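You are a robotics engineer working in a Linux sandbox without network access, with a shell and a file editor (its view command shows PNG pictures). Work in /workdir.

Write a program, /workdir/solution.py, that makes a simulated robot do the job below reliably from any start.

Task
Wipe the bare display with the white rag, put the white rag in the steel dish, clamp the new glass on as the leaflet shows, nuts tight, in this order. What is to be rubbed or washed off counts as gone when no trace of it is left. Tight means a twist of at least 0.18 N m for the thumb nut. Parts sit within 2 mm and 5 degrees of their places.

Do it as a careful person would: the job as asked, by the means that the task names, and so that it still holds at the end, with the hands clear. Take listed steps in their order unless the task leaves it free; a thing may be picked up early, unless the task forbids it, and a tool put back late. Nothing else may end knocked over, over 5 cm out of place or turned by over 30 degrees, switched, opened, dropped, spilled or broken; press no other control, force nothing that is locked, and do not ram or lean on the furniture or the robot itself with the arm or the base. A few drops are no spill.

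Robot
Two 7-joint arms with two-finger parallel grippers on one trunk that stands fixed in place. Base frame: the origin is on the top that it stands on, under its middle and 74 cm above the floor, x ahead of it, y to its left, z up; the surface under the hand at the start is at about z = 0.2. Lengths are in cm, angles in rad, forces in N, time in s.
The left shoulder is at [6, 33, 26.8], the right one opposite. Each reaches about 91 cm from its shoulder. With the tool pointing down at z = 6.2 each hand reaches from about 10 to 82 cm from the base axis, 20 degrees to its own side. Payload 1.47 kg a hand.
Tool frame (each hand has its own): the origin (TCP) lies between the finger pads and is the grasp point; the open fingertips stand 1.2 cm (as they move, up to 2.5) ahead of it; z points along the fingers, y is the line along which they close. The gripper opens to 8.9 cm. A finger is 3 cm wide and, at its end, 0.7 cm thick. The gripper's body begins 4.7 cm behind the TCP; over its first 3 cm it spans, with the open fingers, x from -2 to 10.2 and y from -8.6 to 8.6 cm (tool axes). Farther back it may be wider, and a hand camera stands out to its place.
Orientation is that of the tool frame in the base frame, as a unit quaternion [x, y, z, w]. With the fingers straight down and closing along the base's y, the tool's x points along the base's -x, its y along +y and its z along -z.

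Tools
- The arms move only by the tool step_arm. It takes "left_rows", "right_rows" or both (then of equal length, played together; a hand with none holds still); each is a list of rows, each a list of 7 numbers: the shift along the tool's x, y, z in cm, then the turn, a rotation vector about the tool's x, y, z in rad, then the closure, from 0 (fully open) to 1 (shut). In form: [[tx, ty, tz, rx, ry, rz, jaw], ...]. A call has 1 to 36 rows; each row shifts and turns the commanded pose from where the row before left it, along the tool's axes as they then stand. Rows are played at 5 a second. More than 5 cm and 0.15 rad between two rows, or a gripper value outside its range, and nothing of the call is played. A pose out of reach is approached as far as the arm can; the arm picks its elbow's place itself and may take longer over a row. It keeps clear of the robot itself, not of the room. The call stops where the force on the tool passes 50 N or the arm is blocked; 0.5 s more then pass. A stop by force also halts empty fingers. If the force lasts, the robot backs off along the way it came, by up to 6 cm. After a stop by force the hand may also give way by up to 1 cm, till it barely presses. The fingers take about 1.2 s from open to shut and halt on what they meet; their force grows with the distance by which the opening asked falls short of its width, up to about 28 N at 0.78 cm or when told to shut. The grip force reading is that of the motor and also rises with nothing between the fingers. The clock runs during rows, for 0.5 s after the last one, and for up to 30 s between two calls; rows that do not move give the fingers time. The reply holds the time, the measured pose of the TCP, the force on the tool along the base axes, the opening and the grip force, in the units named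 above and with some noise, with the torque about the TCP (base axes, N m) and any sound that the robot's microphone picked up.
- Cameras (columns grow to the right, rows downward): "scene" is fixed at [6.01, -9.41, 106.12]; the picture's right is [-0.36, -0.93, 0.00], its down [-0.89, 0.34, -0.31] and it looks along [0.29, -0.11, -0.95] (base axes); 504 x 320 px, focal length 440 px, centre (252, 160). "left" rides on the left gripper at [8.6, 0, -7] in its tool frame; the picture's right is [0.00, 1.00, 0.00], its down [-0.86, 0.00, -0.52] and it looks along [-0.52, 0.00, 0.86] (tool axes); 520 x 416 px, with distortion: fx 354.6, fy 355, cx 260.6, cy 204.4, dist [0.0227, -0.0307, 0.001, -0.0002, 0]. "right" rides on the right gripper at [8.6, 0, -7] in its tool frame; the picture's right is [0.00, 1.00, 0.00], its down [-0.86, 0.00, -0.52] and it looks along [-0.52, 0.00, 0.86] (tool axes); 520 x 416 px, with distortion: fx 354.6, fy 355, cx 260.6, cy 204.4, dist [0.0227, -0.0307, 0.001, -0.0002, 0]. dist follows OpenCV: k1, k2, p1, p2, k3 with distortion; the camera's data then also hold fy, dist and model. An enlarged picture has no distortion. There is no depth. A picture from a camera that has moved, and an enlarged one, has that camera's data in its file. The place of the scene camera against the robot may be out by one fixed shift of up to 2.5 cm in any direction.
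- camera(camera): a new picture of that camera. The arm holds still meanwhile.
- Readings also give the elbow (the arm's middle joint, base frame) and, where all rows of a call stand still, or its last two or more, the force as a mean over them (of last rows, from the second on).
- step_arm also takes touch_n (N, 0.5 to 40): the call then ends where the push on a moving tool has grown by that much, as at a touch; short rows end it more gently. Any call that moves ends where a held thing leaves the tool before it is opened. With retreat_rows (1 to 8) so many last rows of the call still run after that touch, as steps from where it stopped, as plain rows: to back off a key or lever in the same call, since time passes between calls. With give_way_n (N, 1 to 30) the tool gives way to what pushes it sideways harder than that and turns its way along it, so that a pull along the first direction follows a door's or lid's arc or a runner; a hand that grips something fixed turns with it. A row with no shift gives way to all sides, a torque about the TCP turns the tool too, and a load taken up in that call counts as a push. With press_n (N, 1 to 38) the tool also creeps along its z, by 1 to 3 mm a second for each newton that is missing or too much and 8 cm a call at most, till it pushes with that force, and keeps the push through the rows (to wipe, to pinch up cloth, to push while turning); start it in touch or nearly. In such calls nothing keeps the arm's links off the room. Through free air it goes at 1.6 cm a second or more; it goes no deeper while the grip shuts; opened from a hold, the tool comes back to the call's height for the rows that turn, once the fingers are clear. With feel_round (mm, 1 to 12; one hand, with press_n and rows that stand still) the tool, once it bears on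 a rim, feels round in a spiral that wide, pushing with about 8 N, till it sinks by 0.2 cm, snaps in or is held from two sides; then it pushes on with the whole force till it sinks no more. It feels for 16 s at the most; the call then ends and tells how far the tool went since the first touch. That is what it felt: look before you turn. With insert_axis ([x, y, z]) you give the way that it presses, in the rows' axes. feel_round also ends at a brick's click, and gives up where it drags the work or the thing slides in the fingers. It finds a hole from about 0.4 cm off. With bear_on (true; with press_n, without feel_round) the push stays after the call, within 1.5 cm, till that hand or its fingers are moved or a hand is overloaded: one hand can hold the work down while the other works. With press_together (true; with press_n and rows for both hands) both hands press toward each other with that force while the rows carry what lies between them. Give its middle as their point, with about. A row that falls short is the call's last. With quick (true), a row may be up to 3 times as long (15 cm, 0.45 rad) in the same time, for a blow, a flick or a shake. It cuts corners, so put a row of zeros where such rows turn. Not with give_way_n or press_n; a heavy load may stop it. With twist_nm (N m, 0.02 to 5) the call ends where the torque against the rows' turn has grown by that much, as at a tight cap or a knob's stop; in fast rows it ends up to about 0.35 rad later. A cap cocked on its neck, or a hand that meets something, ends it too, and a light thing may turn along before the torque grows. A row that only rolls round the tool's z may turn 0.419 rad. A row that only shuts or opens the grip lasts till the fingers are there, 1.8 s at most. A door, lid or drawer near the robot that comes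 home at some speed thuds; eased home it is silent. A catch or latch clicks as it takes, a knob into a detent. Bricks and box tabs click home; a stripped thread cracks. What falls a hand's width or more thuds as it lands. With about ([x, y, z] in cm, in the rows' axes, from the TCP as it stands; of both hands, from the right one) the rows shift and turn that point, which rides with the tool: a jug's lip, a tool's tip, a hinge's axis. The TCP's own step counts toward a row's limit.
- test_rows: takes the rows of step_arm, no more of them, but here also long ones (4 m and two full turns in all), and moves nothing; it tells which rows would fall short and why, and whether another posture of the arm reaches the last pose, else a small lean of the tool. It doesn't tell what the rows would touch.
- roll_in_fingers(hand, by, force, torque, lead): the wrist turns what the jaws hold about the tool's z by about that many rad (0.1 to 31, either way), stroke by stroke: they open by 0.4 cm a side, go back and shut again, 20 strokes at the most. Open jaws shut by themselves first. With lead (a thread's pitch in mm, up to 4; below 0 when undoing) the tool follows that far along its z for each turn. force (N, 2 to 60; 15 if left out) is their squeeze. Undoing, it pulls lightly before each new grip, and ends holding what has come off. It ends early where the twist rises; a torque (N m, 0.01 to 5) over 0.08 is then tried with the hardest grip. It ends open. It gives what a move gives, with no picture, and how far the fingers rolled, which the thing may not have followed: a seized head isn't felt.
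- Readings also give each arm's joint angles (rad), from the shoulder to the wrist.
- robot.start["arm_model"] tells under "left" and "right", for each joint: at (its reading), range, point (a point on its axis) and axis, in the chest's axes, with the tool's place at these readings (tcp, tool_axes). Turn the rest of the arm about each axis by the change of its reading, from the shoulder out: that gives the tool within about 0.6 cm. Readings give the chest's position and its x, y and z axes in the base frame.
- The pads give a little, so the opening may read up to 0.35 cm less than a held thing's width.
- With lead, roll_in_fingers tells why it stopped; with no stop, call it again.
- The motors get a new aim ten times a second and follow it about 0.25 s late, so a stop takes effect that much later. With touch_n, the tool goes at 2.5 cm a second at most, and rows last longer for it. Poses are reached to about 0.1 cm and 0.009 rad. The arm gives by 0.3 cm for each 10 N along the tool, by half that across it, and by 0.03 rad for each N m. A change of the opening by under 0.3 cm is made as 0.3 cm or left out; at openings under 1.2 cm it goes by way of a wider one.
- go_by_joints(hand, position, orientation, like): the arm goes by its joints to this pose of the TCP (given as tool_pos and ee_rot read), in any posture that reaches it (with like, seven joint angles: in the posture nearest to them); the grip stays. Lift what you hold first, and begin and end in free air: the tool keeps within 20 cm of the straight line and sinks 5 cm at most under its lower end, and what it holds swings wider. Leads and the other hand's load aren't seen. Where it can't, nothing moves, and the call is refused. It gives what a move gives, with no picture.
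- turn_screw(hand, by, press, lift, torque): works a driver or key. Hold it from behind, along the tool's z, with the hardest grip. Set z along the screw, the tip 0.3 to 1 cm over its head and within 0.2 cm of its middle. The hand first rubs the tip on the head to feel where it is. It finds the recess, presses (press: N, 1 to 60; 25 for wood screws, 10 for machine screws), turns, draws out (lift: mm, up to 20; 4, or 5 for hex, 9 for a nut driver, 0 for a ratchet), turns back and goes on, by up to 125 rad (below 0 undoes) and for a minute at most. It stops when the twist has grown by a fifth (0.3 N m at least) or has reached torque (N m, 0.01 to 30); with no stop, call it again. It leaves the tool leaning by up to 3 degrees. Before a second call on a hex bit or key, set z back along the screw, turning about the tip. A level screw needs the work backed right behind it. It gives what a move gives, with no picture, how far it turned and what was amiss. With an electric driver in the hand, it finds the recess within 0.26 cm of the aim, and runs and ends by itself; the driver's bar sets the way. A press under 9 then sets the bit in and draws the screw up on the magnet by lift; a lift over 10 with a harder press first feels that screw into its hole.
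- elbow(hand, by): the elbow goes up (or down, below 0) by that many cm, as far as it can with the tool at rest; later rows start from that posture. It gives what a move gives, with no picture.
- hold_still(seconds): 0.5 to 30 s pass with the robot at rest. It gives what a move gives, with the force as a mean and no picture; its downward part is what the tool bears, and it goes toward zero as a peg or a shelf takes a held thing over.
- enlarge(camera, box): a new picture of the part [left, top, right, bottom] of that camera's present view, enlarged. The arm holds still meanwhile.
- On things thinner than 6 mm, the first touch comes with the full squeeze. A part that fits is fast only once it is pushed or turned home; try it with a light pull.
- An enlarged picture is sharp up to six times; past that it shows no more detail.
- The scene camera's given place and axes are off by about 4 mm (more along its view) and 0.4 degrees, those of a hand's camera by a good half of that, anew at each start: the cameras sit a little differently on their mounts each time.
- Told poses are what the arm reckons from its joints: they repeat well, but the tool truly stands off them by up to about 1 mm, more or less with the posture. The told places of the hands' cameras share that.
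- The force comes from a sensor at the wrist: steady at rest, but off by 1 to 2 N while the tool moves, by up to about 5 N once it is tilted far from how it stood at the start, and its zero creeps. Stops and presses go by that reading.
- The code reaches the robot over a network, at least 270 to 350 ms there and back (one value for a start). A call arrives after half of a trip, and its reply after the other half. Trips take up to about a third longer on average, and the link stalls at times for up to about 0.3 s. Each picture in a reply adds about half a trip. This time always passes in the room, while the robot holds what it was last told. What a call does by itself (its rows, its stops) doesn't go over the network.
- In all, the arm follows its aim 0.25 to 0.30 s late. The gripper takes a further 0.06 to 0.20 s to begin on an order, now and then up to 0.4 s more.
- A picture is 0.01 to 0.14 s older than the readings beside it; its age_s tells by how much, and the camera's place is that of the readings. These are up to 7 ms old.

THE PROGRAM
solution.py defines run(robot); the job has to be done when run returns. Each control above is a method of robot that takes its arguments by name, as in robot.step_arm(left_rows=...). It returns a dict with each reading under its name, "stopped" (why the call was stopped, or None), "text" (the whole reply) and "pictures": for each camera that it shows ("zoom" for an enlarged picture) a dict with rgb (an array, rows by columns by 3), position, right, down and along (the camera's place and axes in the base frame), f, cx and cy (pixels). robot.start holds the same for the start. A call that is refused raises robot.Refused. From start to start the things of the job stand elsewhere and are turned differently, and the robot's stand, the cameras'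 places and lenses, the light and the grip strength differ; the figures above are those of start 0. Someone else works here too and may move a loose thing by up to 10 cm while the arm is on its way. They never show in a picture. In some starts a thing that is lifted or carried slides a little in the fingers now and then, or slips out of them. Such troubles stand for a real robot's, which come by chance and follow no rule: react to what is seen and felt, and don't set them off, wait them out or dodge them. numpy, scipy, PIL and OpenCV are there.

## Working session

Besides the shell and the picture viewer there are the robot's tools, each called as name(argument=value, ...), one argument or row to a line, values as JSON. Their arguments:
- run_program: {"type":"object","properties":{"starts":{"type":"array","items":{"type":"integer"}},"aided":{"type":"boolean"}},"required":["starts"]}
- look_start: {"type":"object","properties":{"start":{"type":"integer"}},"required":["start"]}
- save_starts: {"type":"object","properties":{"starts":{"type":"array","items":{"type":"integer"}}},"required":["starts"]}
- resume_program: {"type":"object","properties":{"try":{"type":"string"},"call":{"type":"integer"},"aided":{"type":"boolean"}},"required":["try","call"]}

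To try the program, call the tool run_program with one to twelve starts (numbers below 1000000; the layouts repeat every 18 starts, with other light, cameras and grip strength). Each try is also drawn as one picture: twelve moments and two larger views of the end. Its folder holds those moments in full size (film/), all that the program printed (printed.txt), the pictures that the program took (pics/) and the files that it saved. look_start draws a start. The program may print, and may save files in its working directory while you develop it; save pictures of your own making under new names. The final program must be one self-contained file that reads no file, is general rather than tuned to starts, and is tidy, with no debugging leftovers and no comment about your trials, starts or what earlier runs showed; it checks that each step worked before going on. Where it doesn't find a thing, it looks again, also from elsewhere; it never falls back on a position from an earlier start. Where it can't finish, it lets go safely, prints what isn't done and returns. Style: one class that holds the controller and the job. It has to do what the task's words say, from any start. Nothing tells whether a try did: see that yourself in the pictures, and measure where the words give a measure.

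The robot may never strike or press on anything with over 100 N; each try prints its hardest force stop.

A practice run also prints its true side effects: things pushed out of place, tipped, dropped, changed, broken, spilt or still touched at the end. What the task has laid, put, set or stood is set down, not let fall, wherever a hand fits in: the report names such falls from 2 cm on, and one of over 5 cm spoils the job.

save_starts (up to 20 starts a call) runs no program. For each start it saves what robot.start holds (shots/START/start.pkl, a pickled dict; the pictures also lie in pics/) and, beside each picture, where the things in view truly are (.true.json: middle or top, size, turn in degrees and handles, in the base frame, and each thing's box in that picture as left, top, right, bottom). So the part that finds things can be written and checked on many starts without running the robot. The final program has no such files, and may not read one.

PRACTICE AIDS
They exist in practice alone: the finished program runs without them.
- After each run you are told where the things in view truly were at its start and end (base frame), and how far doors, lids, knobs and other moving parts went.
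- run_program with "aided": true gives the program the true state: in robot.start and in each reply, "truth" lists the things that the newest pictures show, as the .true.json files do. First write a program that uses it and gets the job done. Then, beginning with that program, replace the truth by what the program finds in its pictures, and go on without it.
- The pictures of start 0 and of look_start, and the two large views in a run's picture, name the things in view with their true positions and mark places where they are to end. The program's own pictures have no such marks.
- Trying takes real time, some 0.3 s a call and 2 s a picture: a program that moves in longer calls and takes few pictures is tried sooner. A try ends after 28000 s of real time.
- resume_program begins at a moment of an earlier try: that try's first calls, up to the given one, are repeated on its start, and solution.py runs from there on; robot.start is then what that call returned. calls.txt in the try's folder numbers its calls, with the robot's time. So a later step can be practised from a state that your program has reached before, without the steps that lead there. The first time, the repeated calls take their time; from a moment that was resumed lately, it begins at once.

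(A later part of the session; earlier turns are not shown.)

run_program(
  starts=[500,501,502,503,504,505,506,507,508,509,510,511],
)

```text
start 500: the program ran to its end; ended at 956 s after 316 calls; force stops 0; side effects: none; picture: runs/040_start500/film.png
truly, at the start (base frame, cm): white rag middle [33.9, -21.3, 1.5], its own corners [[35.6, -18.7, 2.2], [36.4, -19.4, 1.6], [36.2, -19.4, 1.0], [34.9, -19.1, 0.5]], 31% lying open; bare display middle [28.3, 7.0, 1.5], turned 31.0 degrees; dish top [36.1, -10.9, 0.6], turned -18.0 degrees; end guide middle [39.8, -43.7, 0.8], turned -175.0 degrees; cover glass middle [22.6, 16.4, 1.4], turned 31.0 degrees; silicone pad middle [27.3, -40.3, 0.6], turned -94.0 degrees; pressure plate middle [18.0, -47.7, 0.6], turned -87.0 degrees; nylon washer middle [17.0, -2.6, 0.5], turned -121.0 degrees; nylon washer middle [38.3, -53.1, 0.5], turned -129.0 degrees; thumb nut middle [14.8, -15.5, 0.9], turned -29.0 degrees; thumb nut middle [44.6, 6.3, 0.9], turned -127.0 degrees; leaflet middle [59.5, -13.7, 13.5], turned -93.0 degrees; steel dish middle [36.1, -10.9, 1.3], turned -18.0 degrees; glass rest middle [25.2, 12.1, 0.8], turned -59.0 degrees
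truly, at the end (base frame, cm): white rag middle [36.5, -11.4, 1.3], its own corners [[33.2, -8.0, 1.4], [33.6, -8.5, 2.3], [40.6, -10.1, 1.7], [40.7, -9.8, 1.0]], 55% lying open; bare display middle [23.0, -15.0, 2.0], turned -90.0 degrees; dish top [36.1, -10.9, 0.6], turned -18.0 degrees; end guide middle [23.0, -21.5, 2.0], turned -90.0 degrees; cover glass middle [23.0, -15.0, 2.2], turned 90.0 degrees; silicone pad middle [23.1, -15.0, 2.6], turned -90.0 degrees; pressure plate middle [23.0, -15.0, 3.3], turned -90.0 degrees; thumb nut middle [23.0, -24.6, 5.0], turned -37.0 degrees; thumb nut middle [23.0, -5.4, 4.9], turned 59.0 degrees; stock carton middle [60.1, 36.4, 7.5], turned 3.0 degrees; stock carton middle [60.3, 36.7, 4.5], turned 0.0 degrees; stock carton middle [60.5, 37.0, 1.5], turned -2.0 degrees; glass rest middle [25.2, 12.1, 0.8], turned -59.0 degrees
Mishap: the pressure plate slipped out of the fingers.
Mishap: the nut hangs askew in the fingers.
The job is done.

start 501: the program ran to its end; ended at 937 s after 304 calls; force stops 0; side effects: none; picture: runs/040_start501/film.png
truly, at the start (base frame, cm): white rag middle [38.9, -26.3, 1.5], its own corners [[40.6, -23.7, 2.2], [41.4, -24.4, 1.6], [41.2, -24.4, 1.0], [39.9, -24.1, 0.5]], 31% lying open; bare display middle [26.7, -0.6, 1.5], turned -13.0 degrees; dish top [41.5, -14.8, 0.6], turned -90.0 degrees; end guide middle [46.0, -61.6, 0.8], turned -14.0 degrees; cover glass middle [29.3, 10.1, 1.4], turned -13.0 degrees; silicone pad middle [41.4, -42.4, 0.6], turned 31.0 degrees; pressure plate middle [23.0, -48.8, 0.6], turned -118.0 degrees; nylon washer middle [40.6, -31.6, 0.5], turned 1.0 degrees; nylon washer middle [27.6, -63.5, 0.4], turned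 55.0 degrees; thumb nut middle [47.6, -2.9, 0.9], turned 118.0 degrees; thumb nut middle [53.4, 0.3, 0.9], turned 134.0 degrees; steel dish middle [41.5, -14.8, 1.3], turned -90.0 degrees; glass rest middle [28.1, 5.2, 0.8], turned -103.0 degrees; leaflet middle [62.5, -25.6, 13.5], turned -94.0 degrees; stock carton middle [65.1, 31.4, 7.5], turned 3.0 degrees; stock carton middle [65.3, 31.7, 4.5], turned 0.0 degrees
truly, at the end (base frame, cm): white rag middle [42.1, -14.3, 1.3], its own corners [[45.9, -11.9, 1.9], [45.7, -12.2, 2.3], [42.0, -18.8, 1.7], [42.7, -18.6, 1.1]], 57% lying open; dish top [41.5, -14.8, 0.6], turned -90.0 degrees; end guide middle [28.0, -26.5, 2.0], turned -90.0 degrees; cover glass middle [28.0, -20.0, 2.2], turned -90.0 degrees; silicone pad middle [28.0, -20.0, 2.6], turned 90.0 degrees; pressure plate middle [28.0, -19.9, 3.3], turned -90.0 degrees; nylon washer middle [28.1, -10.3, 4.0], turned -15.0 degrees; thumb nut middle [28.0, -29.6, 5.0], turned -90.0 degrees; thumb nut middle [28.0, -10.4, 4.9], turned -157.0 degrees; stock carton middle [65.1, 31.4, 7.5], turned 3.0 degrees; stock carton middle [65.3, 31.7, 4.5], turned 0.0 degrees
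Mishap: the fingers did not close on the washer.
The job is done.

start 502: the program ran to its end; ended at 878 s after 281 calls; force stops 0; side effects: none; picture: runs/040_start502/film.png
truly, at the start (base frame, cm): white rag middle [38.9, -21.3, 1.5], its own corners [[40.6, -18.7, 2.2], [41.4, -19.4, 1.6], [41.2, -19.4, 1.0], [39.9, -19.1, 0.5]], 31% lying open; bare display middle [19.6, 3.1, 1.4], turned 3.0 degrees; dish top [41.5, -9.8, 0.6], turned -90.0 degrees; end guide middle [29.0, -53.7, 0.8], turned 104.0 degrees; cover glass middle [19.1, 14.1, 1.3], turned 3.0 degrees; silicone pad middle [29.6, -42.3, 0.6], turned -101.0 degrees; pressure plate middle [20.1, -42.8, 0.6], turned -85.0 degrees; nylon washer middle [32.0, 6.2, 0.5], turned 7.0 degrees; nylon washer middle [38.4, -31.4, 0.5], turned 49.0 degrees; thumb nut middle [50.7, 5.0, 0.9], turned -113.0 degrees; thumb nut middle [35.0, 13.0, 0.9], turned -165.0 degrees; steel dish middle [41.5, -9.8, 1.3], turned -90.0 degrees; leaflet middle [62.7, -26.5, 13.5], turned -104.0 degrees; glass rest middle [19.3, 9.1, 0.7], turned -87.0 degrees
truly, at the end (base frame, cm): white rag middle [41.3, -8.7, 1.3], its own corners [[44.7, -5.5, 1.5], [44.3, -5.8, 2.4], [42.4, -12.9, 1.7], [42.9, -12.8, 1.2]], 55% lying open; dish top [41.5, -9.8, 0.6], turned -90.0 degrees; end guide middle [28.0, -21.6, 2.0], turned -90.0 degrees; cover glass middle [28.0, -15.0, 2.2], turned 90.0 degrees; silicone pad middle [28.1, -15.1, 2.6], turned -90.0 degrees; pressure plate middle [28.0, -15.0, 3.3], turned -90.0 degrees; nylon washer middle [28.1, -5.4, 4.0], turned -67.0 degrees; thumb nut middle [28.0, -24.6, 5.0], turned 176.0 degrees; thumb nut middle [28.0, -5.4, 4.9], turned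 38.0 degrees; stock carton middle [65.1, 36.4, 7.5], turned 3.0 degrees; stock carton middle [65.3, 36.7, 4.5], turned 0.0 degrees; stock carton middle [65.5, 37.0, 1.5], turned -2.0 degrees
The job is done.

start 503: the program ran to its end; ended at 930 s after 281 calls; force stops 0; side effects: none; picture: runs/040_start503/film.png
truly, at the start (base frame, cm): white rag middle [38.9, -31.3, 1.5], its own corners [[40.6, -28.7, 2.2], [41.4, -29.4, 1.6], [41.2, -29.4, 1.0], [39.9, -29.1, 0.5]], 31% lying open; bare display middle [19.5, -3.3, 1.5], turned -31.0 degrees; dish top [41.5, -19.8, 0.6], turned -90.0 degrees; end guide middle [41.9, -43.8, 0.8], turned -18.0 degrees; cover glass middle [25.1, 6.1, 1.4], turned -31.0 degrees; silicone pad middle [33.0, -43.2, 0.6], turned -86.0 degrees; pressure plate middle [19.4, -61.4, 0.6], turned 166.0 degrees; nylon washer middle [50.3, -60.1, 0.5], turned 61.0 degrees; nylon washer middle [40.3, -59.9, 0.5], turned 155.0 degrees; thumb nut middle [30.2, 15.9, 0.9], turned 10.0 degrees; thumb nut middle [31.8, -12.1, 0.9], turned 9.0 degrees; leaflet middle [58.9, -28.2, 13.5], turned -87.0 degrees; steel dish middle [41.5, -19.8, 1.3], turned -90.0 degrees; glass rest middle [22.6, 1.8, 0.8], turned -121.0 degrees; stock carton middle [65.1, 26.4, 7.5], turned 3.0 degrees
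truly, at the end (base frame, cm): white rag middle [41.5, -22.1, 1.6], its own corners [[38.8, -25.3, 1.7], [38.8, -25.6, 2.6], [38.8, -18.3, 1.5], [40.5, -18.1, 1.0]], 52% lying open; bare display middle [28.0, -25.1, 2.0], turned -90.0 degrees; dish top [41.5, -19.8, 0.6], turned -90.0 degrees; end guide middle [28.0, -31.6, 2.0], turned -90.0 degrees; silicone pad middle [28.1, -25.1, 2.6], turned -90.0 degrees; pressure plate middle [27.9, -25.1, 3.3], turned 90.0 degrees; thumb nut middle [28.0, -15.4, 4.9], turned 145.0 degrees; thumb nut middle [28.0, -34.6, 4.9], turned 16.0 degrees
The job is done.

start 504: the program ran to its end; ended at 1015 s after 325 calls; force stops 0; side effects: none; picture: runs/040_start504/film.png
truly, at the start (base frame, cm): white rag middle [38.9, -31.3, 1.5], its own corners [[40.6, -28.7, 2.2], [41.4, -29.4, 1.6], [41.2, -29.4, 1.0], [39.9, -29.1, 0.5]], 31% lying open; bare display middle [25.2, -6.4, 1.5], turned -3.0 degrees; dish top [41.5, -19.8, 0.6], turned -90.0 degrees; end guide middle [29.3, -68.9, 0.7], turned 98.0 degrees; cover glass middle [25.8, 4.6, 1.4], turned -3.0 degrees; silicone pad middle [39.5, -45.8, 0.6], turned 40.0 degrees; pressure plate middle [19.2, -51.3, 0.6], turned 13.0 degrees; nylon washer middle [39.6, -36.8, 0.5], turned -12.0 degrees; nylon washer middle [34.6, -54.9, 0.5], turned 113.0 degrees; thumb nut middle [47.2, -4.2, 0.9], turned 62.0 degrees; thumb nut middle [42.7, 9.1, 0.9], turned -75.0 degrees; steel dish middle [41.5, -19.8, 1.3], turned -90.0 degrees; leaflet middle [61.4, -36.8, 13.5], turned -101.0 degrees; glass rest middle [25.6, -0.4, 0.8], turned -93.0 degrees
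truly, at the end (base frame, cm): white rag middle [40.6, -20.5, 1.9], its own corners [[38.1, -20.4, 3.0], [37.2, -17.9, 1.6], [37.6, -18.1, 0.9], [40.2, -22.6, 0.9]], 40% lying open; bare display middle [28.0, -25.0, 2.0], turned -90.0 degrees; dish top [41.5, -19.8, 0.6], turned -90.0 degrees; end guide middle [28.0, -31.5, 2.0], turned -90.0 degrees; cover glass middle [28.0, -25.0, 2.2], turned -90.0 degrees; silicone pad middle [28.1, -25.0, 2.6], turned 90.0 degrees; pressure plate middle [28.0, -25.0, 3.4], turned 90.0 degrees; thumb nut middle [28.0, -34.6, 5.0], turned 91.0 degrees; thumb nut middle [28.0, -15.4, 4.9], turned -14.0 degrees
Mishap: the washer slipped out of the fingers.
Not done: wiping the last trace off the display.

start 505: the program ran to its end; ended at 923 s after 305 calls; force stops 0; side effects: none; picture: runs/040_start505/film.png
truly, at the start (base frame, cm): white rag middle [38.9, -26.4, 1.5], its own corners [[40.5, -23.7, 2.2], [41.4, -24.4, 1.6], [41.2, -24.4, 1.0], [39.9, -24.1, 0.5]], 31% lying open; bare display middle [27.8, 4.2, 1.5], turned -7.0 degrees; dish top [41.5, -14.8, 0.6], turned -90.0 degrees; end guide middle [29.4, -52.3, 0.8], turned -50.0 degrees; cover glass middle [29.2, 15.1, 1.4], turned -7.0 degrees; silicone pad middle [44.2, -38.4, 0.6], turned -108.0 degrees; pressure plate middle [19.9, -42.8, 0.6], turned -97.0 degrees; nylon washer middle [52.5, -52.1, 0.5], turned 175.0 degrees; nylon washer middle [36.5, -57.0, 0.5], turned 56.0 degrees; thumb nut middle [40.3, 7.3, 0.9], turned -169.0 degrees; thumb nut middle [45.6, -4.8, 0.9], turned -149.0 degrees; glass rest middle [28.6, 10.1, 0.8], turned -97.0 degrees; steel dish middle [41.5, -14.8, 1.3], turned -90.0 degrees
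truly, at the end (base frame, cm): white rag middle [41.3, -15.2, 1.3], its own corners [[43.6, -11.0, 1.4], [43.1, -11.4, 2.0], [43.8, -18.7, 1.9], [44.1, -18.6, 1.0]], 56% lying open; dish top [41.5, -14.8, 0.6], turned -90.0 degrees; end guide middle [28.0, -26.6, 2.0], turned -90.0 degrees; cover glass middle [28.0, -20.1, 2.2], turned -90.0 degrees; silicone pad middle [28.1, -20.0, 2.6], turned -90.0 degrees; pressure plate middle [28.1, -20.0, 3.3], turned -90.0 degrees; thumb nut middle [28.0, -10.4, 4.9], turned -9.0 degrees; thumb nut middle [28.0, -29.6, 5.0], turned 17.0 degrees; stock carton middle [65.1, 31.4, 7.5], turned 3.0 degrees; glass rest middle [28.6, 10.1, 0.8], turned -97.0 degrees; stock carton middle [65.3, 31.7, 4.5], turned 0.0 degrees
Mishap: the fingers did not close on the end guide.
The job is done.

start 506: the program ran to its end; ended at 985 s after 307 calls; force stops 0; side effects: none; picture: runs/040_start506/film.png
truly, at the start (base frame, cm): white rag middle [38.9, -26.3, 1.5], its own corners [[40.6, -23.7, 2.2], [41.4, -24.4, 1.6], [41.2, -24.4, 1.0], [39.9, -24.1, 0.5]], 31% lying open; bare display middle [35.2, -1.9, 1.5], turned 10.0 degrees; dish top [43.8, -14.9, 0.6], turned 91.0 degrees; end guide middle [33.5, -56.5, 0.8], turned -88.0 degrees; cover glass middle [33.2, 8.9, 1.4], turned 10.0 degrees; silicone pad middle [37.1, -40.1, 0.6], turned -91.0 degrees; pressure plate middle [21.6, -49.5, 0.6], turned -107.0 degrees; nylon washer middle [35.1, -49.5, 0.5], turned 21.0 degrees; nylon washer middle [49.0, -32.1, 0.5], turned 99.0 degrees; thumb nut middle [46.5, -4.2, 0.9], turned 55.0 degrees; thumb nut middle [20.2, -12.3, 0.9], turned 162.0 degrees; glass rest middle [34.1, 4.0, 0.8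], turned -80.0 degrees; steel dish middle [43.8, -14.9, 1.3], turned 91.0 degrees
truly, at the end (base frame, cm): white rag middle [43.2, -15.3, 1.3], its own corners [[46.5, -12.0, 1.6], [45.9, -12.1, 2.3], [44.7, -19.3, 1.6], [45.1, -19.4, 1.0]], 55% lying open; bare display middle [28.0, -20.0, 2.0], turned -90.0 degrees; dish top [44.1, -14.9, 0.6], turned 89.0 degrees; silicone pad middle [27.9, -20.0, 2.6], turned -90.0 degrees; pressure plate middle [28.0, -20.0, 3.3], turned -90.0 degrees; nylon washer middle [28.0, -10.3, 4.0], turned 74.0 degrees; thumb nut middle [28.0, -10.4, 4.9], turned -109.0 degrees; stock carton middle [65.1, 31.4, 7.5], turned 3.0 degrees; stock carton middle [65.3, 31.7, 4.5], turned 0.0 degrees
Mishap: the pressure plate hangs askew in the fingers.
Mishap: the pressure plate slipped out of the fingers.
The job is done.

start 507: the program ran to its end; ended at 854 s after 273 calls; force stops 0; side effects: none; picture: runs/040_start507/film.png
truly, at the start (base frame, cm): white rag middle [38.9, -26.4, 1.5], its own corners [[40.5, -23.7, 2.2], [41.4, -24.4, 1.6], [41.2, -24.4, 1.0], [39.9, -24.1, 0.5]], 31% lying open; bare display middle [30.9, 2.0, 1.5], turned 15.0 degrees; dish top [42.5, -16.5, 0.6], turned 175.0 degrees; end guide middle [31.0, -55.4, 0.8], turned -175.0 degrees; cover glass middle [28.0, 12.6, 1.4], turned 15.0 degrees; silicone pad middle [35.2, -41.2, 0.6], turned -68.0 degrees; pressure plate middle [21.7, -45.1, 0.6], turned -90.0 degrees; nylon washer middle [42.0, -7.1, 0.5], turned -74.0 degrees; nylon washer middle [47.0, -25.6, 0.5], turned -16.0 degrees; thumb nut middle [45.0, -35.9, 0.9], turned 165.0 degrees; thumb nut middle [46.1, 0.8, 0.9], turned -15.0 degrees; steel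 dish middle [42.5, -16.5, 1.3], turned 175.0 degrees; leaflet middle [63.2, -24.7, 13.5], turned -83.0 degrees; glass rest middle [29.3, 7.8, 0.8], turned -75.0 degrees; stock carton middle [65.1, 31.4, 7.5], turned 3.0 degrees; stock carton middle [65.3, 31.7, 4.5], turned 0.0 degrees
truly, at the end (base frame, cm): white rag middle [43.0, -16.9, 1.3], its own corners [[39.2, -14.2, 1.6], [39.7, -15.1, 3.1], [46.5, -14.7, 1.7], [46.8, -14.4, 1.0]], 51% lying open; bare display middle [28.0, -20.0, 2.0], turned -90.0 degrees; dish top [42.5, -16.5, 0.6], turned 175.0 degrees; end guide middle [28.0, -26.5, 2.0], turned -90.0 degrees; cover glass middle [28.0, -20.0, 2.2], turned 90.0 degrees; silicone pad middle [28.0, -19.9, 2.6], turned -90.0 degrees; pressure plate middle [28.0, -19.9, 3.4], turned -90.0 degrees; nylon washer middle [27.9, -10.4, 3.9], turned -119.0 degrees; nylon washer middle [28.0, -29.6, 4.1], turned 1.0 degrees; thumb nut middle [28.0, -29.6, 5.0], turned -161.0 degrees; thumb nut middle [28.0, -10.4, 4.9], turned 77.0 degrees; stock carton middle [65.1, 31.4, 7.5], turned 3.0 degrees; stock carton middle [65.3, 31.7, 4.5], turned 0.0 degrees
The job is done.

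start 508: the program ran to its end; ended at 969 s after 311 calls; force stops 0; side effects: none; picture: runs/040_start508/film.png
truly, at the start (base frame, cm): white rag middle [38.9, -31.3, 1.5], its own corners [[40.6, -28.7, 2.2], [41.4, -29.4, 1.6], [41.2, -29.4, 1.0], [39.9, -29.1, 0.5]], 31% lying open; bare display middle [20.9, -7.5, 1.5], turned -4.0 degrees; dish top [41.5, -19.8, 0.6], turned -90.0 degrees; end guide middle [42.7, -59.5, 0.8], turned -178.0 degrees; cover glass middle [21.8, 3.4, 1.4], turned -4.0 degrees; silicone pad middle [40.4, -43.2, 0.6], turned 169.0 degrees; pressure plate middle [20.1, -56.4, 0.6], turned 10.0 degrees; nylon washer middle [26.3, -67.6, 0.5], turned -171.0 degrees; nylon washer middle [45.2, -67.3, 0.5], turned 40.0 degrees; thumb nut middle [41.8, 7.6, 0.9], turned 42.0 degrees; steel dish middle [41.5, -19.8, 1.3], turned -90.0 degrees; leaflet middle [62.8, -18.5, 13.5], turned -90.0 degrees; glass rest middle [21.4, -1.6, 0.8], turned -94.0 degrees
truly, at the end (base frame, cm): white rag middle [42.6, -20.8, 1.6], its own corners [[45.3, -25.1, 1.5], [40.3, -25.3, 1.0], [37.7, -18.1, 0.9], [40.9, -19.1, 1.0]], 64% lying open; bare display middle [28.0, -25.0, 2.0], turned -90.0 degrees; dish top [41.5, -19.8, 0.6], turned -90.0 degrees; pressure plate middle [28.0, -25.0, 3.3], turned 90.0 degrees; thumb nut middle [28.0, -34.6, 5.0], turned -84.0 degrees; thumb nut middle [28.0, -15.4, 4.9], turned -166.0 degrees
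Not done: wiping the last trace off the display.

start 509: the program ran to its end; ended at 957 s after 304 calls; force stops 0; side effects: none; picture: runs/040_start509/film.png
truly, at the start (base frame, cm): white rag middle [38.9, -26.3, 1.5], its own corners [[40.6, -23.7, 2.2], [41.4, -24.4, 1.6], [41.2, -24.4, 1.0], [39.9, -24.1, 0.5]], 31% lying open; bare display middle [23.1, -2.0, 1.5], turned -16.0 degrees; dish top [42.9, -11.6, 0.6], turned 78.0 degrees; end guide middle [48.1, -54.6, 0.8], turned 160.0 degrees; cover glass middle [26.1, 8.6, 1.4], turned -16.0 degrees; silicone pad middle [37.7, -39.7, 0.6], turned -85.0 degrees; pressure plate middle [19.5, -45.9, 0.6], turned -97.0 degrees; nylon washer middle [45.0, -24.9, 0.5], turned 22.0 degrees; nylon washer middle [35.7, -64.8, 0.3], turned -153.0 degrees; thumb nut middle [26.2, 20.7, 0.9], turned -111.0 degrees; thumb nut middle [39.9, 11.8, 0.9], turned -20.0 degrees; leaflet middle [63.4, -11.7, 13.5], turned -83.0 degrees; steel dish middle [42.9, -11.6, 1.3], turned 78.0 degrees; glass rest middle [24.7, 3.8, 0.8], turned -106.0 degrees
truly, at the end (base frame, cm): white rag middle [43.6, -10.7, 1.3], its own corners [[47.9, -9.2, 1.9], [47.6, -9.5, 2.2], [42.6, -15.1, 1.7], [43.3, -15.0, 1.1]], 57% lying open; dish top [42.9, -11.6, 0.6], turned 78.0 degrees; end guide middle [28.0, -26.6, 2.0], turned -90.0 degrees; cover glass middle [28.0, -20.0, 2.2], turned -90.0 degrees; silicone pad middle [28.0, -20.1, 2.6], turned -90.0 degrees; pressure plate middle [27.9, -20.0, 3.3], turned -90.0 degrees; nylon washer middle [28.0, -10.4, 4.0], turned 19.0 degrees; thumb nut middle [28.0, -10.4, 4.9], turned -86.0 degrees; thumb nut middle [28.0, -29.6, 5.0], turned 93.0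 degrees; stock carton middle [65.1, 31.4, 7.5], turned 3.0 degrees; stock carton middle [65.3, 31.7, 4.5], turned 0.0 degrees
Mishap: the pad slipped out of the fingers.
The job is done.

start 510: the program ran to its end; ended at 888 s after 290 calls; force stops 0; side effects: none; picture: runs/040_start510/film.png
truly, at the start (base frame, cm): white rag middle [33.9, -31.3, 1.5], its own corners [[35.6, -28.7, 2.2], [36.4, -29.4, 1.6], [36.2, -29.4, 1.0], [34.9, -29.1, 0.5]], 31% lying open; bare display middle [17.1, -1.6, 1.5], turned 1.0 degrees; dish top [36.5, -19.8, 0.6], turned -90.0 degrees; end guide middle [42.1, -62.2, 0.8], turned -79.0 degrees; cover glass middle [16.9, 9.4, 1.4], turned 1.0 degrees; silicone pad middle [24.6, -44.9, 0.6], turned -82.0 degrees; pressure plate middle [15.4, -61.6, 0.6], turned -177.0 degrees; nylon washer middle [33.1, -43.6, 0.5], turned 71.0 degrees; thumb nut middle [32.9, -3.9, 0.9], turned 105.0 degrees; thumb nut middle [27.8, 0.9, 0.9], turned 0.0 degrees; leaflet middle [57.6, -16.4, 13.5], turned -85.0 degrees; steel dish middle [36.5, -19.8, 1.3], turned -90.0 degrees; glass rest middle [17.0, 4.4, 0.8], turned -89.0 degrees; stock carton middle [60.3, 26.7, 4.5], turned 0.0 degrees
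truly, at the end (base frame, cm): white rag middle [36.6, -18.0, 1.5], its own corners [[40.1, -14.9, 1.9], [39.3, -15.8, 3.4], [37.6, -22.3, 1.6], [38.1, -21.9, 1.0]], 53% lying open; bare display middle [23.0, -25.1, 2.0], turned -90.0 degrees; dish top [36.5, -19.8, 0.6], turned -90.0 degrees; end guide middle [23.0, -31.6, 2.0], turned -90.0 degrees; cover glass middle [23.0, -25.0, 2.2], turned 90.0 degrees; pressure plate middle [23.1, -25.0, 3.3], turned -90.0 degrees; thumb nut middle [23.0, -34.6, 5.0], turned 147.0 degrees; thumb nut middle [23.0, -15.4, 4.9], turned -116.0 degrees; steel dish middle [36.5, -19.8, 1.3], turned -90.0 degrees
The job is done.

start 511: the program ran to its end; ended at 991 s after 310 calls; force stops 0; side effects: none; picture: runs/040_start511/film.png
truly, at the start (base frame, cm): white rag middle [38.9, -21.4, 1.5], its own corners [[40.6, -18.7, 2.2], [41.4, -19.4, 1.6], [41.2, -19.4, 1.0], [39.9, -19.1, 0.5]], 31% lying open; bare display middle [29.6, 9.2, 1.5], turned 23.0 degrees; dish top [41.5, -9.8, 0.6], turned -90.0 degrees; cover glass middle [25.2, 19.3, 1.4], turned 23.0 degrees; silicone pad middle [38.8, -32.7, 0.6], turned -115.0 degrees; pressure plate middle [19.7, -34.1, 0.6], turned -88.0 degrees; nylon washer middle [44.5, -44.9, 0.5], turned 93.0 degrees; thumb nut middle [33.5, 0.3, 0.9], turned 75.0 degrees; thumb nut middle [42.0, 7.1, 0.9], turned 33.0 degrees; glass rest middle [27.2, 14.7, 0.8], turned -67.0 degrees; steel dish middle [41.5, -9.8, 1.3], turned -90.0 degrees; heat tape roll middle [68.5, -67.0, 1.0], turned -90.0 degrees; leaflet middle [65.3, -14.0, 13.5], turned -94.0 degrees
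truly, at the end (base frame, cm): white rag middle [41.6, -9.5, 1.3], its own corners [[45.4, -7.0, 1.6], [44.8, -7.3, 2.7], [41.9, -13.7, 1.8], [42.4, -13.8, 1.0]], 55% lying open; dish top [41.5, -9.8, 0.6], turned -90.0 degrees; end guide middle [27.9, -21.5, 2.0], turned -89.0 degrees; silicone pad middle [28.0, -15.0, 2.6], turned -90.0 degrees; pressure plate middle [27.9, -15.0, 3.3], turned -90.0 degrees; thumb nut middle [28.0, -24.6, 4.9], turned 88.0 degrees; thumb nut middle [28.0, -5.4, 4.9], turned -136.0 degrees; glass rest middle [27.2, 14.7, 0.8], turned -67.0 degrees; stock carton middle [65.1, 36.4, 7.5], turned 3.0 degrees; stock carton middle [65.3, 36.7, 4.5], turned 0.0 degrees; stock carton middle [65.5, 37.0, 1.5], turned -2.0 degrees
Mishap: the pressure plate does not sit in its place.
The job is done.
```

```bash
cd /workdir; ls runs | tail -15; cat runs/040_start504/printed.txt; ls runs/040_start504 runs/040_start504/pics | head -80; cat src/g_job.py
```

```text
039_start474
039_start475
039_start476
040_start500
040_start501
040_start502
040_start503
040_start504
040_start505
040_start506
040_start507
040_start508
040_start509
040_start510
040_start511
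Mishap: the washer slipped out of the fingers.
Not done: wiping the last trace off the display.
runs/040_start504:
calls.txt
film
film.png
pics
printed.txt
solution.py

runs/040_start504/pics:
000_left.json
000_left.png
000_right.json
000_right.png
000_scene.json
000_scene.png
004_left.json
004_left.png
006_left.json
006_left.png
015_right.json
015_right.png
018_right.json
018_right.png
021_right.json
021_right.png
023_right.json
023_right.png
026_right.json
026_right.png
028_right.json
028_right.png
036_left.json
036_left.png
038_left.json
038_left.png
041_left.json
041_left.png
048_right.json
048_right.png
058_right.json
058_right.png
060_right.json
060_right.png
071_right.json
071_right.png
074_right.json
074_right.png
085_right.json
085_right.png
087_right.json
087_right.png
097_right.json
097_right.png
100_right.json
100_right.png
110_right.json
110_right.png
112_right.json
112_right.png
122_right.json
122_right.png
124_right.json
124_right.png
134_right.json
134_right.png
136_right.json
136_right.png
138_right.json
138_right.png
145_right.json
145_right.png
149_right.json
149_right.png
156_right.json
156_right.png
160_right.json
160_right.png
167_right.json
167_right.png
170_right.json

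    # ------------------------------------------------------------------ the job

    def over_face(self, arm, display, aside):
        """With the rag in the hand, go to where the camera sees the display's whole face."""
        poses = [at_height(self.lying(display), 21.0) @ pointing_down(0, 0, 0, turn) @ frame((-2.2, aside, 0))
                 for turn in (0.0, np.pi)]
        self.go(arm, max(poses, key=lambda pose: min(self.room_at(arm, pose, 1.0), 3.0)
                         - 0.2 * abs(wrap(heading_of(pose) - heading_of(self.aim[arm[0]])))))

    def inspect_face(self, display):
        """Take the rag to the display and look at its face from two sides; returns the arm and the face."""
        for _ in range(5):
            arm = self.fetch(self.all_of(RAG)[0], self.turned(DISPLAY, lifted(self.lying(display), DISPLAY.size[2])))
            views, before = [], display.pose
            for aside in (5.5, -5.5):
                self.over_face(arm, display, aside)
                views.append(self.look(arm[0]))
            shown = [find_edges(view, DISPLAY, before, 0.1).seen.mean() for view in views]
            clearer, other = views if shown[0] > shown[1] + 0.1 else views[::-1]
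            if self.still_there(display, clearer) and refound(other, DISPLAY, before).support > 0.5:
                return arm, face_of(views, display.pose)
        raise RuntimeError("the display could not be seen well")

    def wipe_display(self):
        """Wipe three times, and on while a trace of the smear shows."""
        display = self.all_of(DISPLAY)[0]
        arm, face = self.inspect_face(display)
        self.smear = face if self.smear is None else self.smear
        faces = []
        for count in range(6):
            self.rub(arm, lifted(self.lying(display), DISPLAY.size[2]), count % 2)
            arm, face = self.inspect_face(display)
            faces.append(face)
            if len(faces) >= 3 and smear_left(self.smear, np.min(faces, 0)) < 0.1:
                return
        self.undone.append("wiping the last trace off the display")

    def rub(self, arm, face, reverse):
        """One round of zigzag strokes over the face, from its middle to either end."""
        hand, bare = arm[0], face[2, 3] + fingertip(self.width(arm[0]))
        poses = [at_height(face, HOVER) @ pointing_down(0, 0, 0, np.pi * turn) for turn in (reverse, 1 - reverse)]
        self.go(arm, max(poses, key=lambda pose: min(self.room_at(arm, at_height(pose, bare), 1.0), 4.0)))
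        if not self.lower(hand, bare + 0.15, step=0.3, force=2.5):
            raise RuntimeError("too little of the rag stands out of the fingers")
        stops = [(0.0, 0.0)]
        for end in (1, -1):
            stops += [(end * along, across) for along in (1.6, 3.2, 3.2) for across in (1.7, -1.7)] + [(0.0, 0.0)]
        rows = [row for a, b in zip(stops, stops[1:]) for row in self.rows(hand, level(*a, 0), level(*b, 0), 0.9)]
        for first in range(0, len(rows), 24):
            stopped = self.call("step_arm", **{hand + "_rows": rows[first:first + 24]}, press_n=4)["stopped"]
            self.aim[hand] = self.tool(hand)
            if stopped or self.tool(hand)[2, 3] < bare - 0.1:
                raise RuntimeError("the rag did not glide over the display")
        self.rise(hand)

    def stow_rag(self):
        """Lay the rag into the dish, the fingers opening along it."""
        rag, dish = self.all_of(RAG)[0], self.all_of(DISH)[0]
        for _ in range(5):
            floors = self.turned(DISH, self.lying(dish) @ level(0, 0, 0.4, np.pi / 2))
            arm = self.fetch(rag, floors)
            hand, best = arm[0], self.best_goal(arm, rag, floors)[0]
            self.go(arm, at_height(floors[best] @ inverse(rag.in_hand), 18.0) @ frame((-1.5, 0, 0)))
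            if self.still_there(dish, self.look(hand)):
                break
        else:
            raise RuntimeError("the dish could not be seen well")
        self.go(arm, pointing_down(*dish.pose[:2, 3], HOVER, heading_of(self.aim[hand])))
        self.lower(hand, floors[0][2, 3] + fingertip(self.width(hand)) + 0.3, step=0.3, force=2.5)
        self.release(hand, 6.0)
        self.slide(hand, lifted(self.aim[hand], 4.0))
        view = self.look(hand)
        if not self.note(rag, sightings([view], RAG, rag.pose, 8.0)):
            self.search(rag)
        self.still_there(dish, view)
        if np.any(np.abs(inverse(dish.pose) @ rag.pose)[:2, 3] > (3.0, 2.5)):
            raise RuntimeError("the rag does not lie in the dish")

    def place_on_jig(self, thing, along, turns):
        """Put a part into its place on the jig's axis, with one of these turns."""
        def goals(hand):
            return [self.jig[hand] @ level(along, 0, thing.kind.seat, turn) for turn in turns]

        arm = self.fetch(thing, goals("right"))
        goal = goals(arm[0])[self.best_goal(arm, thing, goals(arm[0]))[0]]
        self.insert(arm, goal)
        self.release(arm[0])
        if not self.sits_at(thing, arm[0], goal):
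            thing.upset = True
            raise RuntimeError(f"the {thing.kind.name} does not sit in its place")
        thing.pose = goal

    def turn_nut(self, nut, along, turns=None):
        """Run a nut down its stud by so many turns or, without a number, till it is tight; returns the hand."""
        options = [(self.room_at(arm, pose, 4.0), arm, pose) for arm in ARMS for turn in np.arange(8) * np.pi / 4
                   for pose in [self.jig[arm[0]] @ pointing_down(along, 0, HOVER, turn)]]
        _, arm, pose = max(options, key=lambda option: min(option[0], 6.0) - 0.5 * ARMS.index(option[1]))
        hand = arm[0]
        self.park("left" if hand == "right" else "right")
        self.rise(hand)
        self.grip(hand, NUT.held + 1.2)
        self.go(arm, pose)
        if self.lower(hand, nut.pose[2, 3] + NUT.bite + fingertip(NUT.held), step=0.3):
            raise RuntimeError("the fingers met something at the nut")
        left, tight = 2 * np.pi * (turns or 9), False
        while left > 0.5 and not tight:
            reply = self.call("roll_in_fingers", hand=hand, by=min(left, 31.0), lead=STUD.pitch_mm,
                              torque=TIGHT_NUT.torque)
            self.aim[hand], self.opening[hand] = self.tool(hand), self.width(hand)
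            stopped = reply["stopped"] or ""
            twists = re.findall(r"about ([\d.]+) N m", stopped)
            tight = "torque" in stopped or any(float(twist) >= TIGHT_NUT.enough for twist in twists)
            if stopped and not tight:
                raise RuntimeError(f"the nut could not be turned: {stopped}")
            rolled = abs(reply["fingers rolled"])
            left -= max(rolled, 1.0)
            sunk = rolled / (2 * np.pi) * STUD.pitch_mm / 10
            nut.pose = at_height(nut.pose, max(TIGHT_NUT.seat, nut.pose[2, 3] - sunk))
        self.rise(hand)
        if turns is None and not tight:
            raise RuntimeError("the nut does not come tight")
        return hand

    def secure_nut(self, nut, along):
        """Tighten a nut and see that it has come down onto its washer."""
        hand = self.turn_nut(nut, along)
        if not self.sits_at(nut, hand, self.jig[hand] @ level(along, 0, TIGHT_NUT.seat)):
            raise RuntimeError("the nut has not come down onto its washer")

    def recover(self):
        """After a mishap: set down what the hands hold and draw them up."""
        for hand in HANDS:
            if self.load[hand] is None and self.tool(hand)[2, 3] < HOVER - 0.5:
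                self.grip(hand, min(self.width(hand) + 0.4, FULL_OPENING))
            self.rise(hand)
            if self.load[hand] is not None:
                self.put_aside((hand, self.style(hand)))

    def persist(self, step, *arguments):
        """Do a step, starting it afresh after a mishap. Returns whether it got done."""
        self.blocked = []
        for attempt in range(8):
            try:
                if attempt:
                    self.recover()
                step(*arguments)
                return True
            except (RuntimeError, ValueError, cv2.error, self.robot.Refused) as mishap:
                print(f"Mishap: {mishap}.")
        return False

    def steps(self):
        """The job, as (what is to be done, method, arguments)."""
        yield "finding the things", self.survey
        for arm in ARMS[:2]:
            yield "measuring the jig", self.measure_jig, arm
        yield "wiping the display", self.wipe_display
        yield "putting the rag into the dish", self.stow_rag
        either_way, any_way = (0.0, np.pi), np.pi / 4 * np.array([0, 4, 2, 6, 1, 3, 5, 7])
        for kind, along, turns in ((GUIDE, -GUIDE_ALONG, [0.0]), (DISPLAY, 0, [np.pi]), (GLASS, 0, either_way),
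                                   (PAD, 0, either_way), (PLATE, 0, either_way)):
            yield f"placing the {kind.name}", self.place_on_jig, self.all_of(kind)[0], along, turns
        studs = (-STUD.along, STUD.along)
        for kind in (WASHER, NUT):
            pair = sorted(self.all_of(kind), key=lambda thing: (inverse(self.jig["right"]) @ thing.pose)[0, 3])
            for thing, along in zip(pair, studs):
                yield f"placing a {kind.name}", self.place_on_jig, thing, along, any_way
        yield "running the first nut down", self.turn_nut, pair[0], studs[0], 5
        yield "running the second nut down", self.turn_nut, pair[1], studs[1]
        for nut, along in zip(pair, studs):
            yield "tightening the nuts", self.secure_nut, nut, along

    def run(self):
        """Do the steps in their order as far as they succeed, then clear the hands and report."""
        for what, *step in self.steps():
            if not self.persist(*step):
                self.undone.append(what + ", and all that follows")
                break
        self.persist(self.recover)
        for hand in HANDS:
            self.persist(self.park, hand)
        print(f"Not done: {'; '.join(self.undone)}." if self.undone else "The job is done.")


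def run(robot):
    Job(robot).run()
```

```bash
cd /workdir; grep -n "def face_of" -A60 src/b_sight.py; cut -c1-160 runs/040_start504/calls.txt | sed -n 40,140p
```

```text
322:def face_of(views, pose):
323-    """The brightness of the display's face, 20 cells a cm. The darkest view counts, which removes glare."""
324-    x, y = np.meshgrid(np.arange(-5.2, 5.6, 0.05), np.arange(-2.5, 2.5, 0.05))
325-    faces = []
326-    for view in views:
327-        pixels = project(view, apply(refound(view, DISPLAY, pose).pose, np.stack([x, y, 0 * x + DISPLAY.size[2]], -1)))
328-        faces.append(np.where(sample(view.free, pixels) > 0.99, sample(view.rgb.mean(2), pixels), 255))
329-    return np.min([cv2.GaussianBlur(face.astype(np.float32), (0, 0), 3) for face in faces], 0)
330-
331-
332-def smear_left(before, after):
333-    """How much of the smear's mottled pattern still shows on the face where it shows most (0 to 1)."""
334-    plain = cv2.erode(((before < 90) & (after < 45)).astype(np.float32), np.ones((17, 17)))
335-
336-    def mean(values, reach):
337-        return cv2.GaussianBlur(plain * values, (0, 0), reach)
338-
339-    old, new = (face - mean(face, 4) / (mean(1, 4) + 1e-6) for face in (before, after))
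340-    shared, whole, fresh = mean(old * new, 12), mean(old * old, 12), mean(new * new, 12)
341-    return float((np.maximum(shared, 0) ** 3 / (whole + 0.3 * whole.mean() + 0.01) ** 2 / (fresh + 0.01)).max())
342-
343-
344-def held_pose(view, kind, expected):
345-    """How a thing sits between the fingers, which have some play and in which it may have slid or tipped.
346-
347-    The further an account strays from what is expected, the better the picture has to bear it out.
348-    """
349-    about = frame((*apply(inverse(expected), view.tool[:3, 3])[:2], kind.size[2] / 2))
350-    rolls = (0,) if kind.period else (-0.24, 0, 0.24)
351-    pitches = np.arange(-8, 9) * min(0.05, 0.3 / kind.size[0])
352-    tips = np.array([about @ frame(turn=(roll, pitch, 0)) @ inverse(about) for pitch in pitches for roll in rolls])
353-    shifts = itertools.product(np.arange(-1, 1.01, 0.1), np.arange(-0.3, 0.31, 0.15), (-0.4, -0.2, 0, 0.2))
354-    aside = best_of([view], kind, expected, [frame((0, y, 0)) for y in np.arange(-0.35, 0.36, 0.05)], 0.05)
355-    moved = best_of([view], kind, expected, np.concatenate([frame(shift) @ tips for shift in shifts]), 0.06)
356-    spread = (0.5, 0.25, 0.15, 0.02 if kind.period else 0.1, 0.1, 0.02)
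357-    accounts = [(fit([view], kind, guess, spread, start), doubt)
358-                for guess, start, doubt in ((expected, aside, 0.0), (expected, moved, 0.03), (moved, None, 0.2))]
359-    return max(accounts, key=lambda account: account[0].support - account[1])[0]
360-
361-
362-def calibrate(views, bed):
363-    """From views of the jig's bed from opposite sides: where it lies and how the camera sits on the hand."""
364-    def unpack(values):
365-        return bed @ level(values[0], values[1], 0, values[2]), frame(values[3:6], values[6:])
366-
367-    def errors(values):
368-        pose, mount = unpack(values)
369-        return np.concatenate([misfit(view, pose, e, mounted(view, mount)) for view, e in zip(views, edges)])
370-
371-    values, spread = np.zeros(9), np.array([1.0, 1.0, 0.1, 0.3, 0.3, 0.3, 0.006, 0.006, 0.006])
372-    edges = [find_edges(view, BED, sightings([view], BED, bed, 2.0, any_turn=False)[0].pose, 0.05) for view in views]
373-    for slack in (20.0, 6.0, 2.0, 0.7):
374-        values = adjust(errors, np.concatenate([e.weight for e in edges]), values, spread, slack)
375-        for view in views:
376-            view.camera = mounted(view, unpack(values)[1])
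377-        edges = [find_edges(view, BED, unpack(values)[0], min(0.4, slack / 10)) for view in views]
378-    agree = np.abs(errors(values))[np.concatenate([e.seen for e in edges])] < 1.5
379-    return *unpack(values), agree.mean()
40 90.8 s step_arm
41 93.1 s step_arm
42 94.7 s step_arm
43 97.0 s go_by_joints
44 97.3 s camera
45 99.1 s go_by_joints
46 99.5 s camera
47 104.1 s go_by_joints
48 108.8 s step_arm
49 114.5 s step_arm
50 120.1 s step_arm
51 123.1 s step_arm
52 124.6 s step_arm
53 129.0 s go_by_joints
54 129.4 s camera
55 131.2 s go_by_joints
56 131.6 s camera
57 136.2 s go_by_joints
58 140.9 s step_arm
59 146.6 s step_arm
60 152.3 s step_arm
61 155.2 s step_arm
62 156.6 s step_arm
63 161.1 s go_by_joints
64 161.4 s camera
65 163.2 s go_by_joints
66 163.6 s camera
67 168.2 s go_by_joints
68 172.9 s step_arm
69 178.6 s step_arm
70 184.3 s step_arm
71 187.1 s step_arm
72 188.6 s step_arm
73 193.0 s go_by_joints
74 193.4 s camera
75 195.2 s go_by_joints
76 195.5 s camera
77 200.2 s go_by_joints
78 204.8 s step_arm
79 210.5 s step_arm
80 216.2 s step_arm
81 219.1 s step_arm
82 220.5 s step_arm
83 225.0 s go_by_joints
84 225.3 s camera
85 227.1 s go_by_joints
86 227.5 s camera
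87 232.1 s go_by_joints
88 236.8 s step_arm
89 242.5 s step_arm
90 248.2 s step_arm
91 251.1 s step_arm
92 252.5 s step_arm
93 257.0 s go_by_joints
94 257.4 s camera
95 259.1 s go_by_joints
96 259.5 s camera
97 264.1 s go_by_joints
98 268.8 s step_arm
99 274.5 s step_arm
100 280.2 s step_arm
101 283.1 s step_arm
102 284.5 s step_arm
103 289.0 s go_by_joints
104 289.3 s camera
105 291.1 s go_by_joints
106 291.5 s camera
107 294.1 s go_by_joints
108 294.4 s camera
109 296.1 s go_by_joints
110 301.5 s step_arm
111 303.4 s step_arm
112 304.9 s step_arm
113 306.2 s step_arm
114 306.6 s camera
115 308.6 s step_arm
116 310.7 s go_by_joints
117 312.6 s go_by_joints
118 313.0 s camera
119 314.3 s step_arm
120 317.4 s step_arm
121 320.3 s step_arm
122 322.5 s step_arm
123 324.1 s step_arm
124 324.5 s camera
125 327.2 s go_by_joints
126 329.5 s go_by_joints
127 332.4 s step_arm
128 332.8 s camera
129 334.2 s step_arm
130 336.4 s step_arm
131 340.2 s step_arm
132 341.7 s step_arm
133 343.4 s step_arm
134 343.7 s camera
135 345.2 s step_arm
136 347.1 s go_by_joints
137 347.5 s camera
138 348.9 s step_arm
139 351.8 s step_arm
140 353.8 s step_arm
```

```bash
cd /workdir; cat dev/off.py; ls runs/040_start508/pics | grep png | head -40; ls runs/040_start504/film
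```

```text
from harness import *
import glob,os
START=pickle.load(open('/workdir/shots/0/start.pkl','rb'))
class Fake:
    start=START
    class Refused(Exception): pass
KINDS={k.name:k for k in (BED,RAG,DISH,GUIDE,DISPLAY,GLASS,PAD,PLATE,WASHER,NUT)}
def offjob():
    return Job(Fake())
def dload(j,f):
    v=load(f)
    if not hasattr(v,'arms'):
        v.arms={h:(pointing_down(0,-200,0,0) if h=='right' else pointing_down(0,200,0,0),np.array([j.links[h].points[0]]+[(0,300,0)]*6,float)) for h in HANDS}
    if hasattr(v,'mount'): j.mount[v.hand]=v.mount; j.leaflet=v.leaflet; j.cast[v.hand]=v.cast
    j.load[v.hand]=Record(kind=KINDS.get(v.load[0],PAD),in_hand=v.load[1]) if v.load else None
    v.file=f
    return j.develop(v)
def truths(v,kind,now=False):
    if kind is BED:
        r=[t for t in v.truth if t['name']=='white rag'][0]['centre']; return [level(round(r[0]-10.9),round(r[1]+6.4),1.4,np.pi/2)]
    return [level(*t['centre'][:2],np.mean(t.get('foot_top_z',[.2,2.1]))-kind.size[2]/2,np.radians(t.get('yaw',0))+(np.pi if kind is GUIDE else 0)) for t in (v.now if now else v.truth) if t['name']==NAMES[kind.name]]
def draw(v,kind,pose,im=None,sc=1):
    if im is None: im=cv2.resize(np.ascontiguousarray(np.clip(v.rgb*1.3,0,255)[...,::-1]).astype(np.uint8),None,fx=sc,fy=sc,interpolation=cv2.INTER_CUBIC)
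    e=find_edges(v,kind,pose,0.05)
    for p,w,o,s in zip(project(v,apply(pose,e.points)),e.weight,e.offset,e.seen):
        cv2.circle(im,tuple(np.round(((p+.5)*sc-.5)*8).astype(int)),8,(0,255,0) if w>0.15 and abs(o)<1.2 else (0,0,255) if s else (255,0,255),-1,cv2.LINE_AA,3)
    return im
def grid(ims,cols,f='/workdir/dev/m.png'):
    ims=list(ims)
    while len(ims)%cols: ims.append(ims[0]*0)
    cv2.imwrite(f,np.vstack([np.hstack(ims[i:i+cols]) for i in range(0,len(ims),cols)]))
RUNS=sorted(glob.glob('/workdir/runs/01[78]_*'))
000_left.png
000_right.png
000_scene.png
004_left.png
006_left.png
015_right.png
018_right.png
021_right.png
023_right.png
026_right.png
028_right.png
036_left.png
038_left.png
041_left.png
048_right.png
058_right.png
060_right.png
071_right.png
074_right.png
085_right.png
087_right.png
097_right.png
100_right.png
110_right.png
112_right.png
122_right.png
124_right.png
134_right.png
136_right.png
138_right.png
145_right.png
148_right.png
155_right.png
159_right.png
164_right.png
168_right.png
174_right.png
177_right.png
184_right.png
187_right.png
00_0s.png
01_31s.png
02_74s.png
03_97s.png
04_152s.png
05_195s.png
06_289s.png
07_360s.png
08_500s.png
09_618s.png
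10_962s.png
11_1015s.png
```

```bash
cd /workdir; python3 -c "
import cv2,numpy as np
def g(r,ns):
    return [cv2.resize(np.clip(cv2.imread(f'runs/040_start{r}/pics/{n:03d}_right.png')*1.5,0,255).astype(np.uint8),None,fx=1,fy=1) for n in ns]
a=g(504,[58,60,134,136])+g(508,[58,60,134,136])
cv2.imwrite('dev/m.png',np.vstack([np.hstack(a[:4]),np.hstack(a[4:])]))
"
```

```text
(no output)
```

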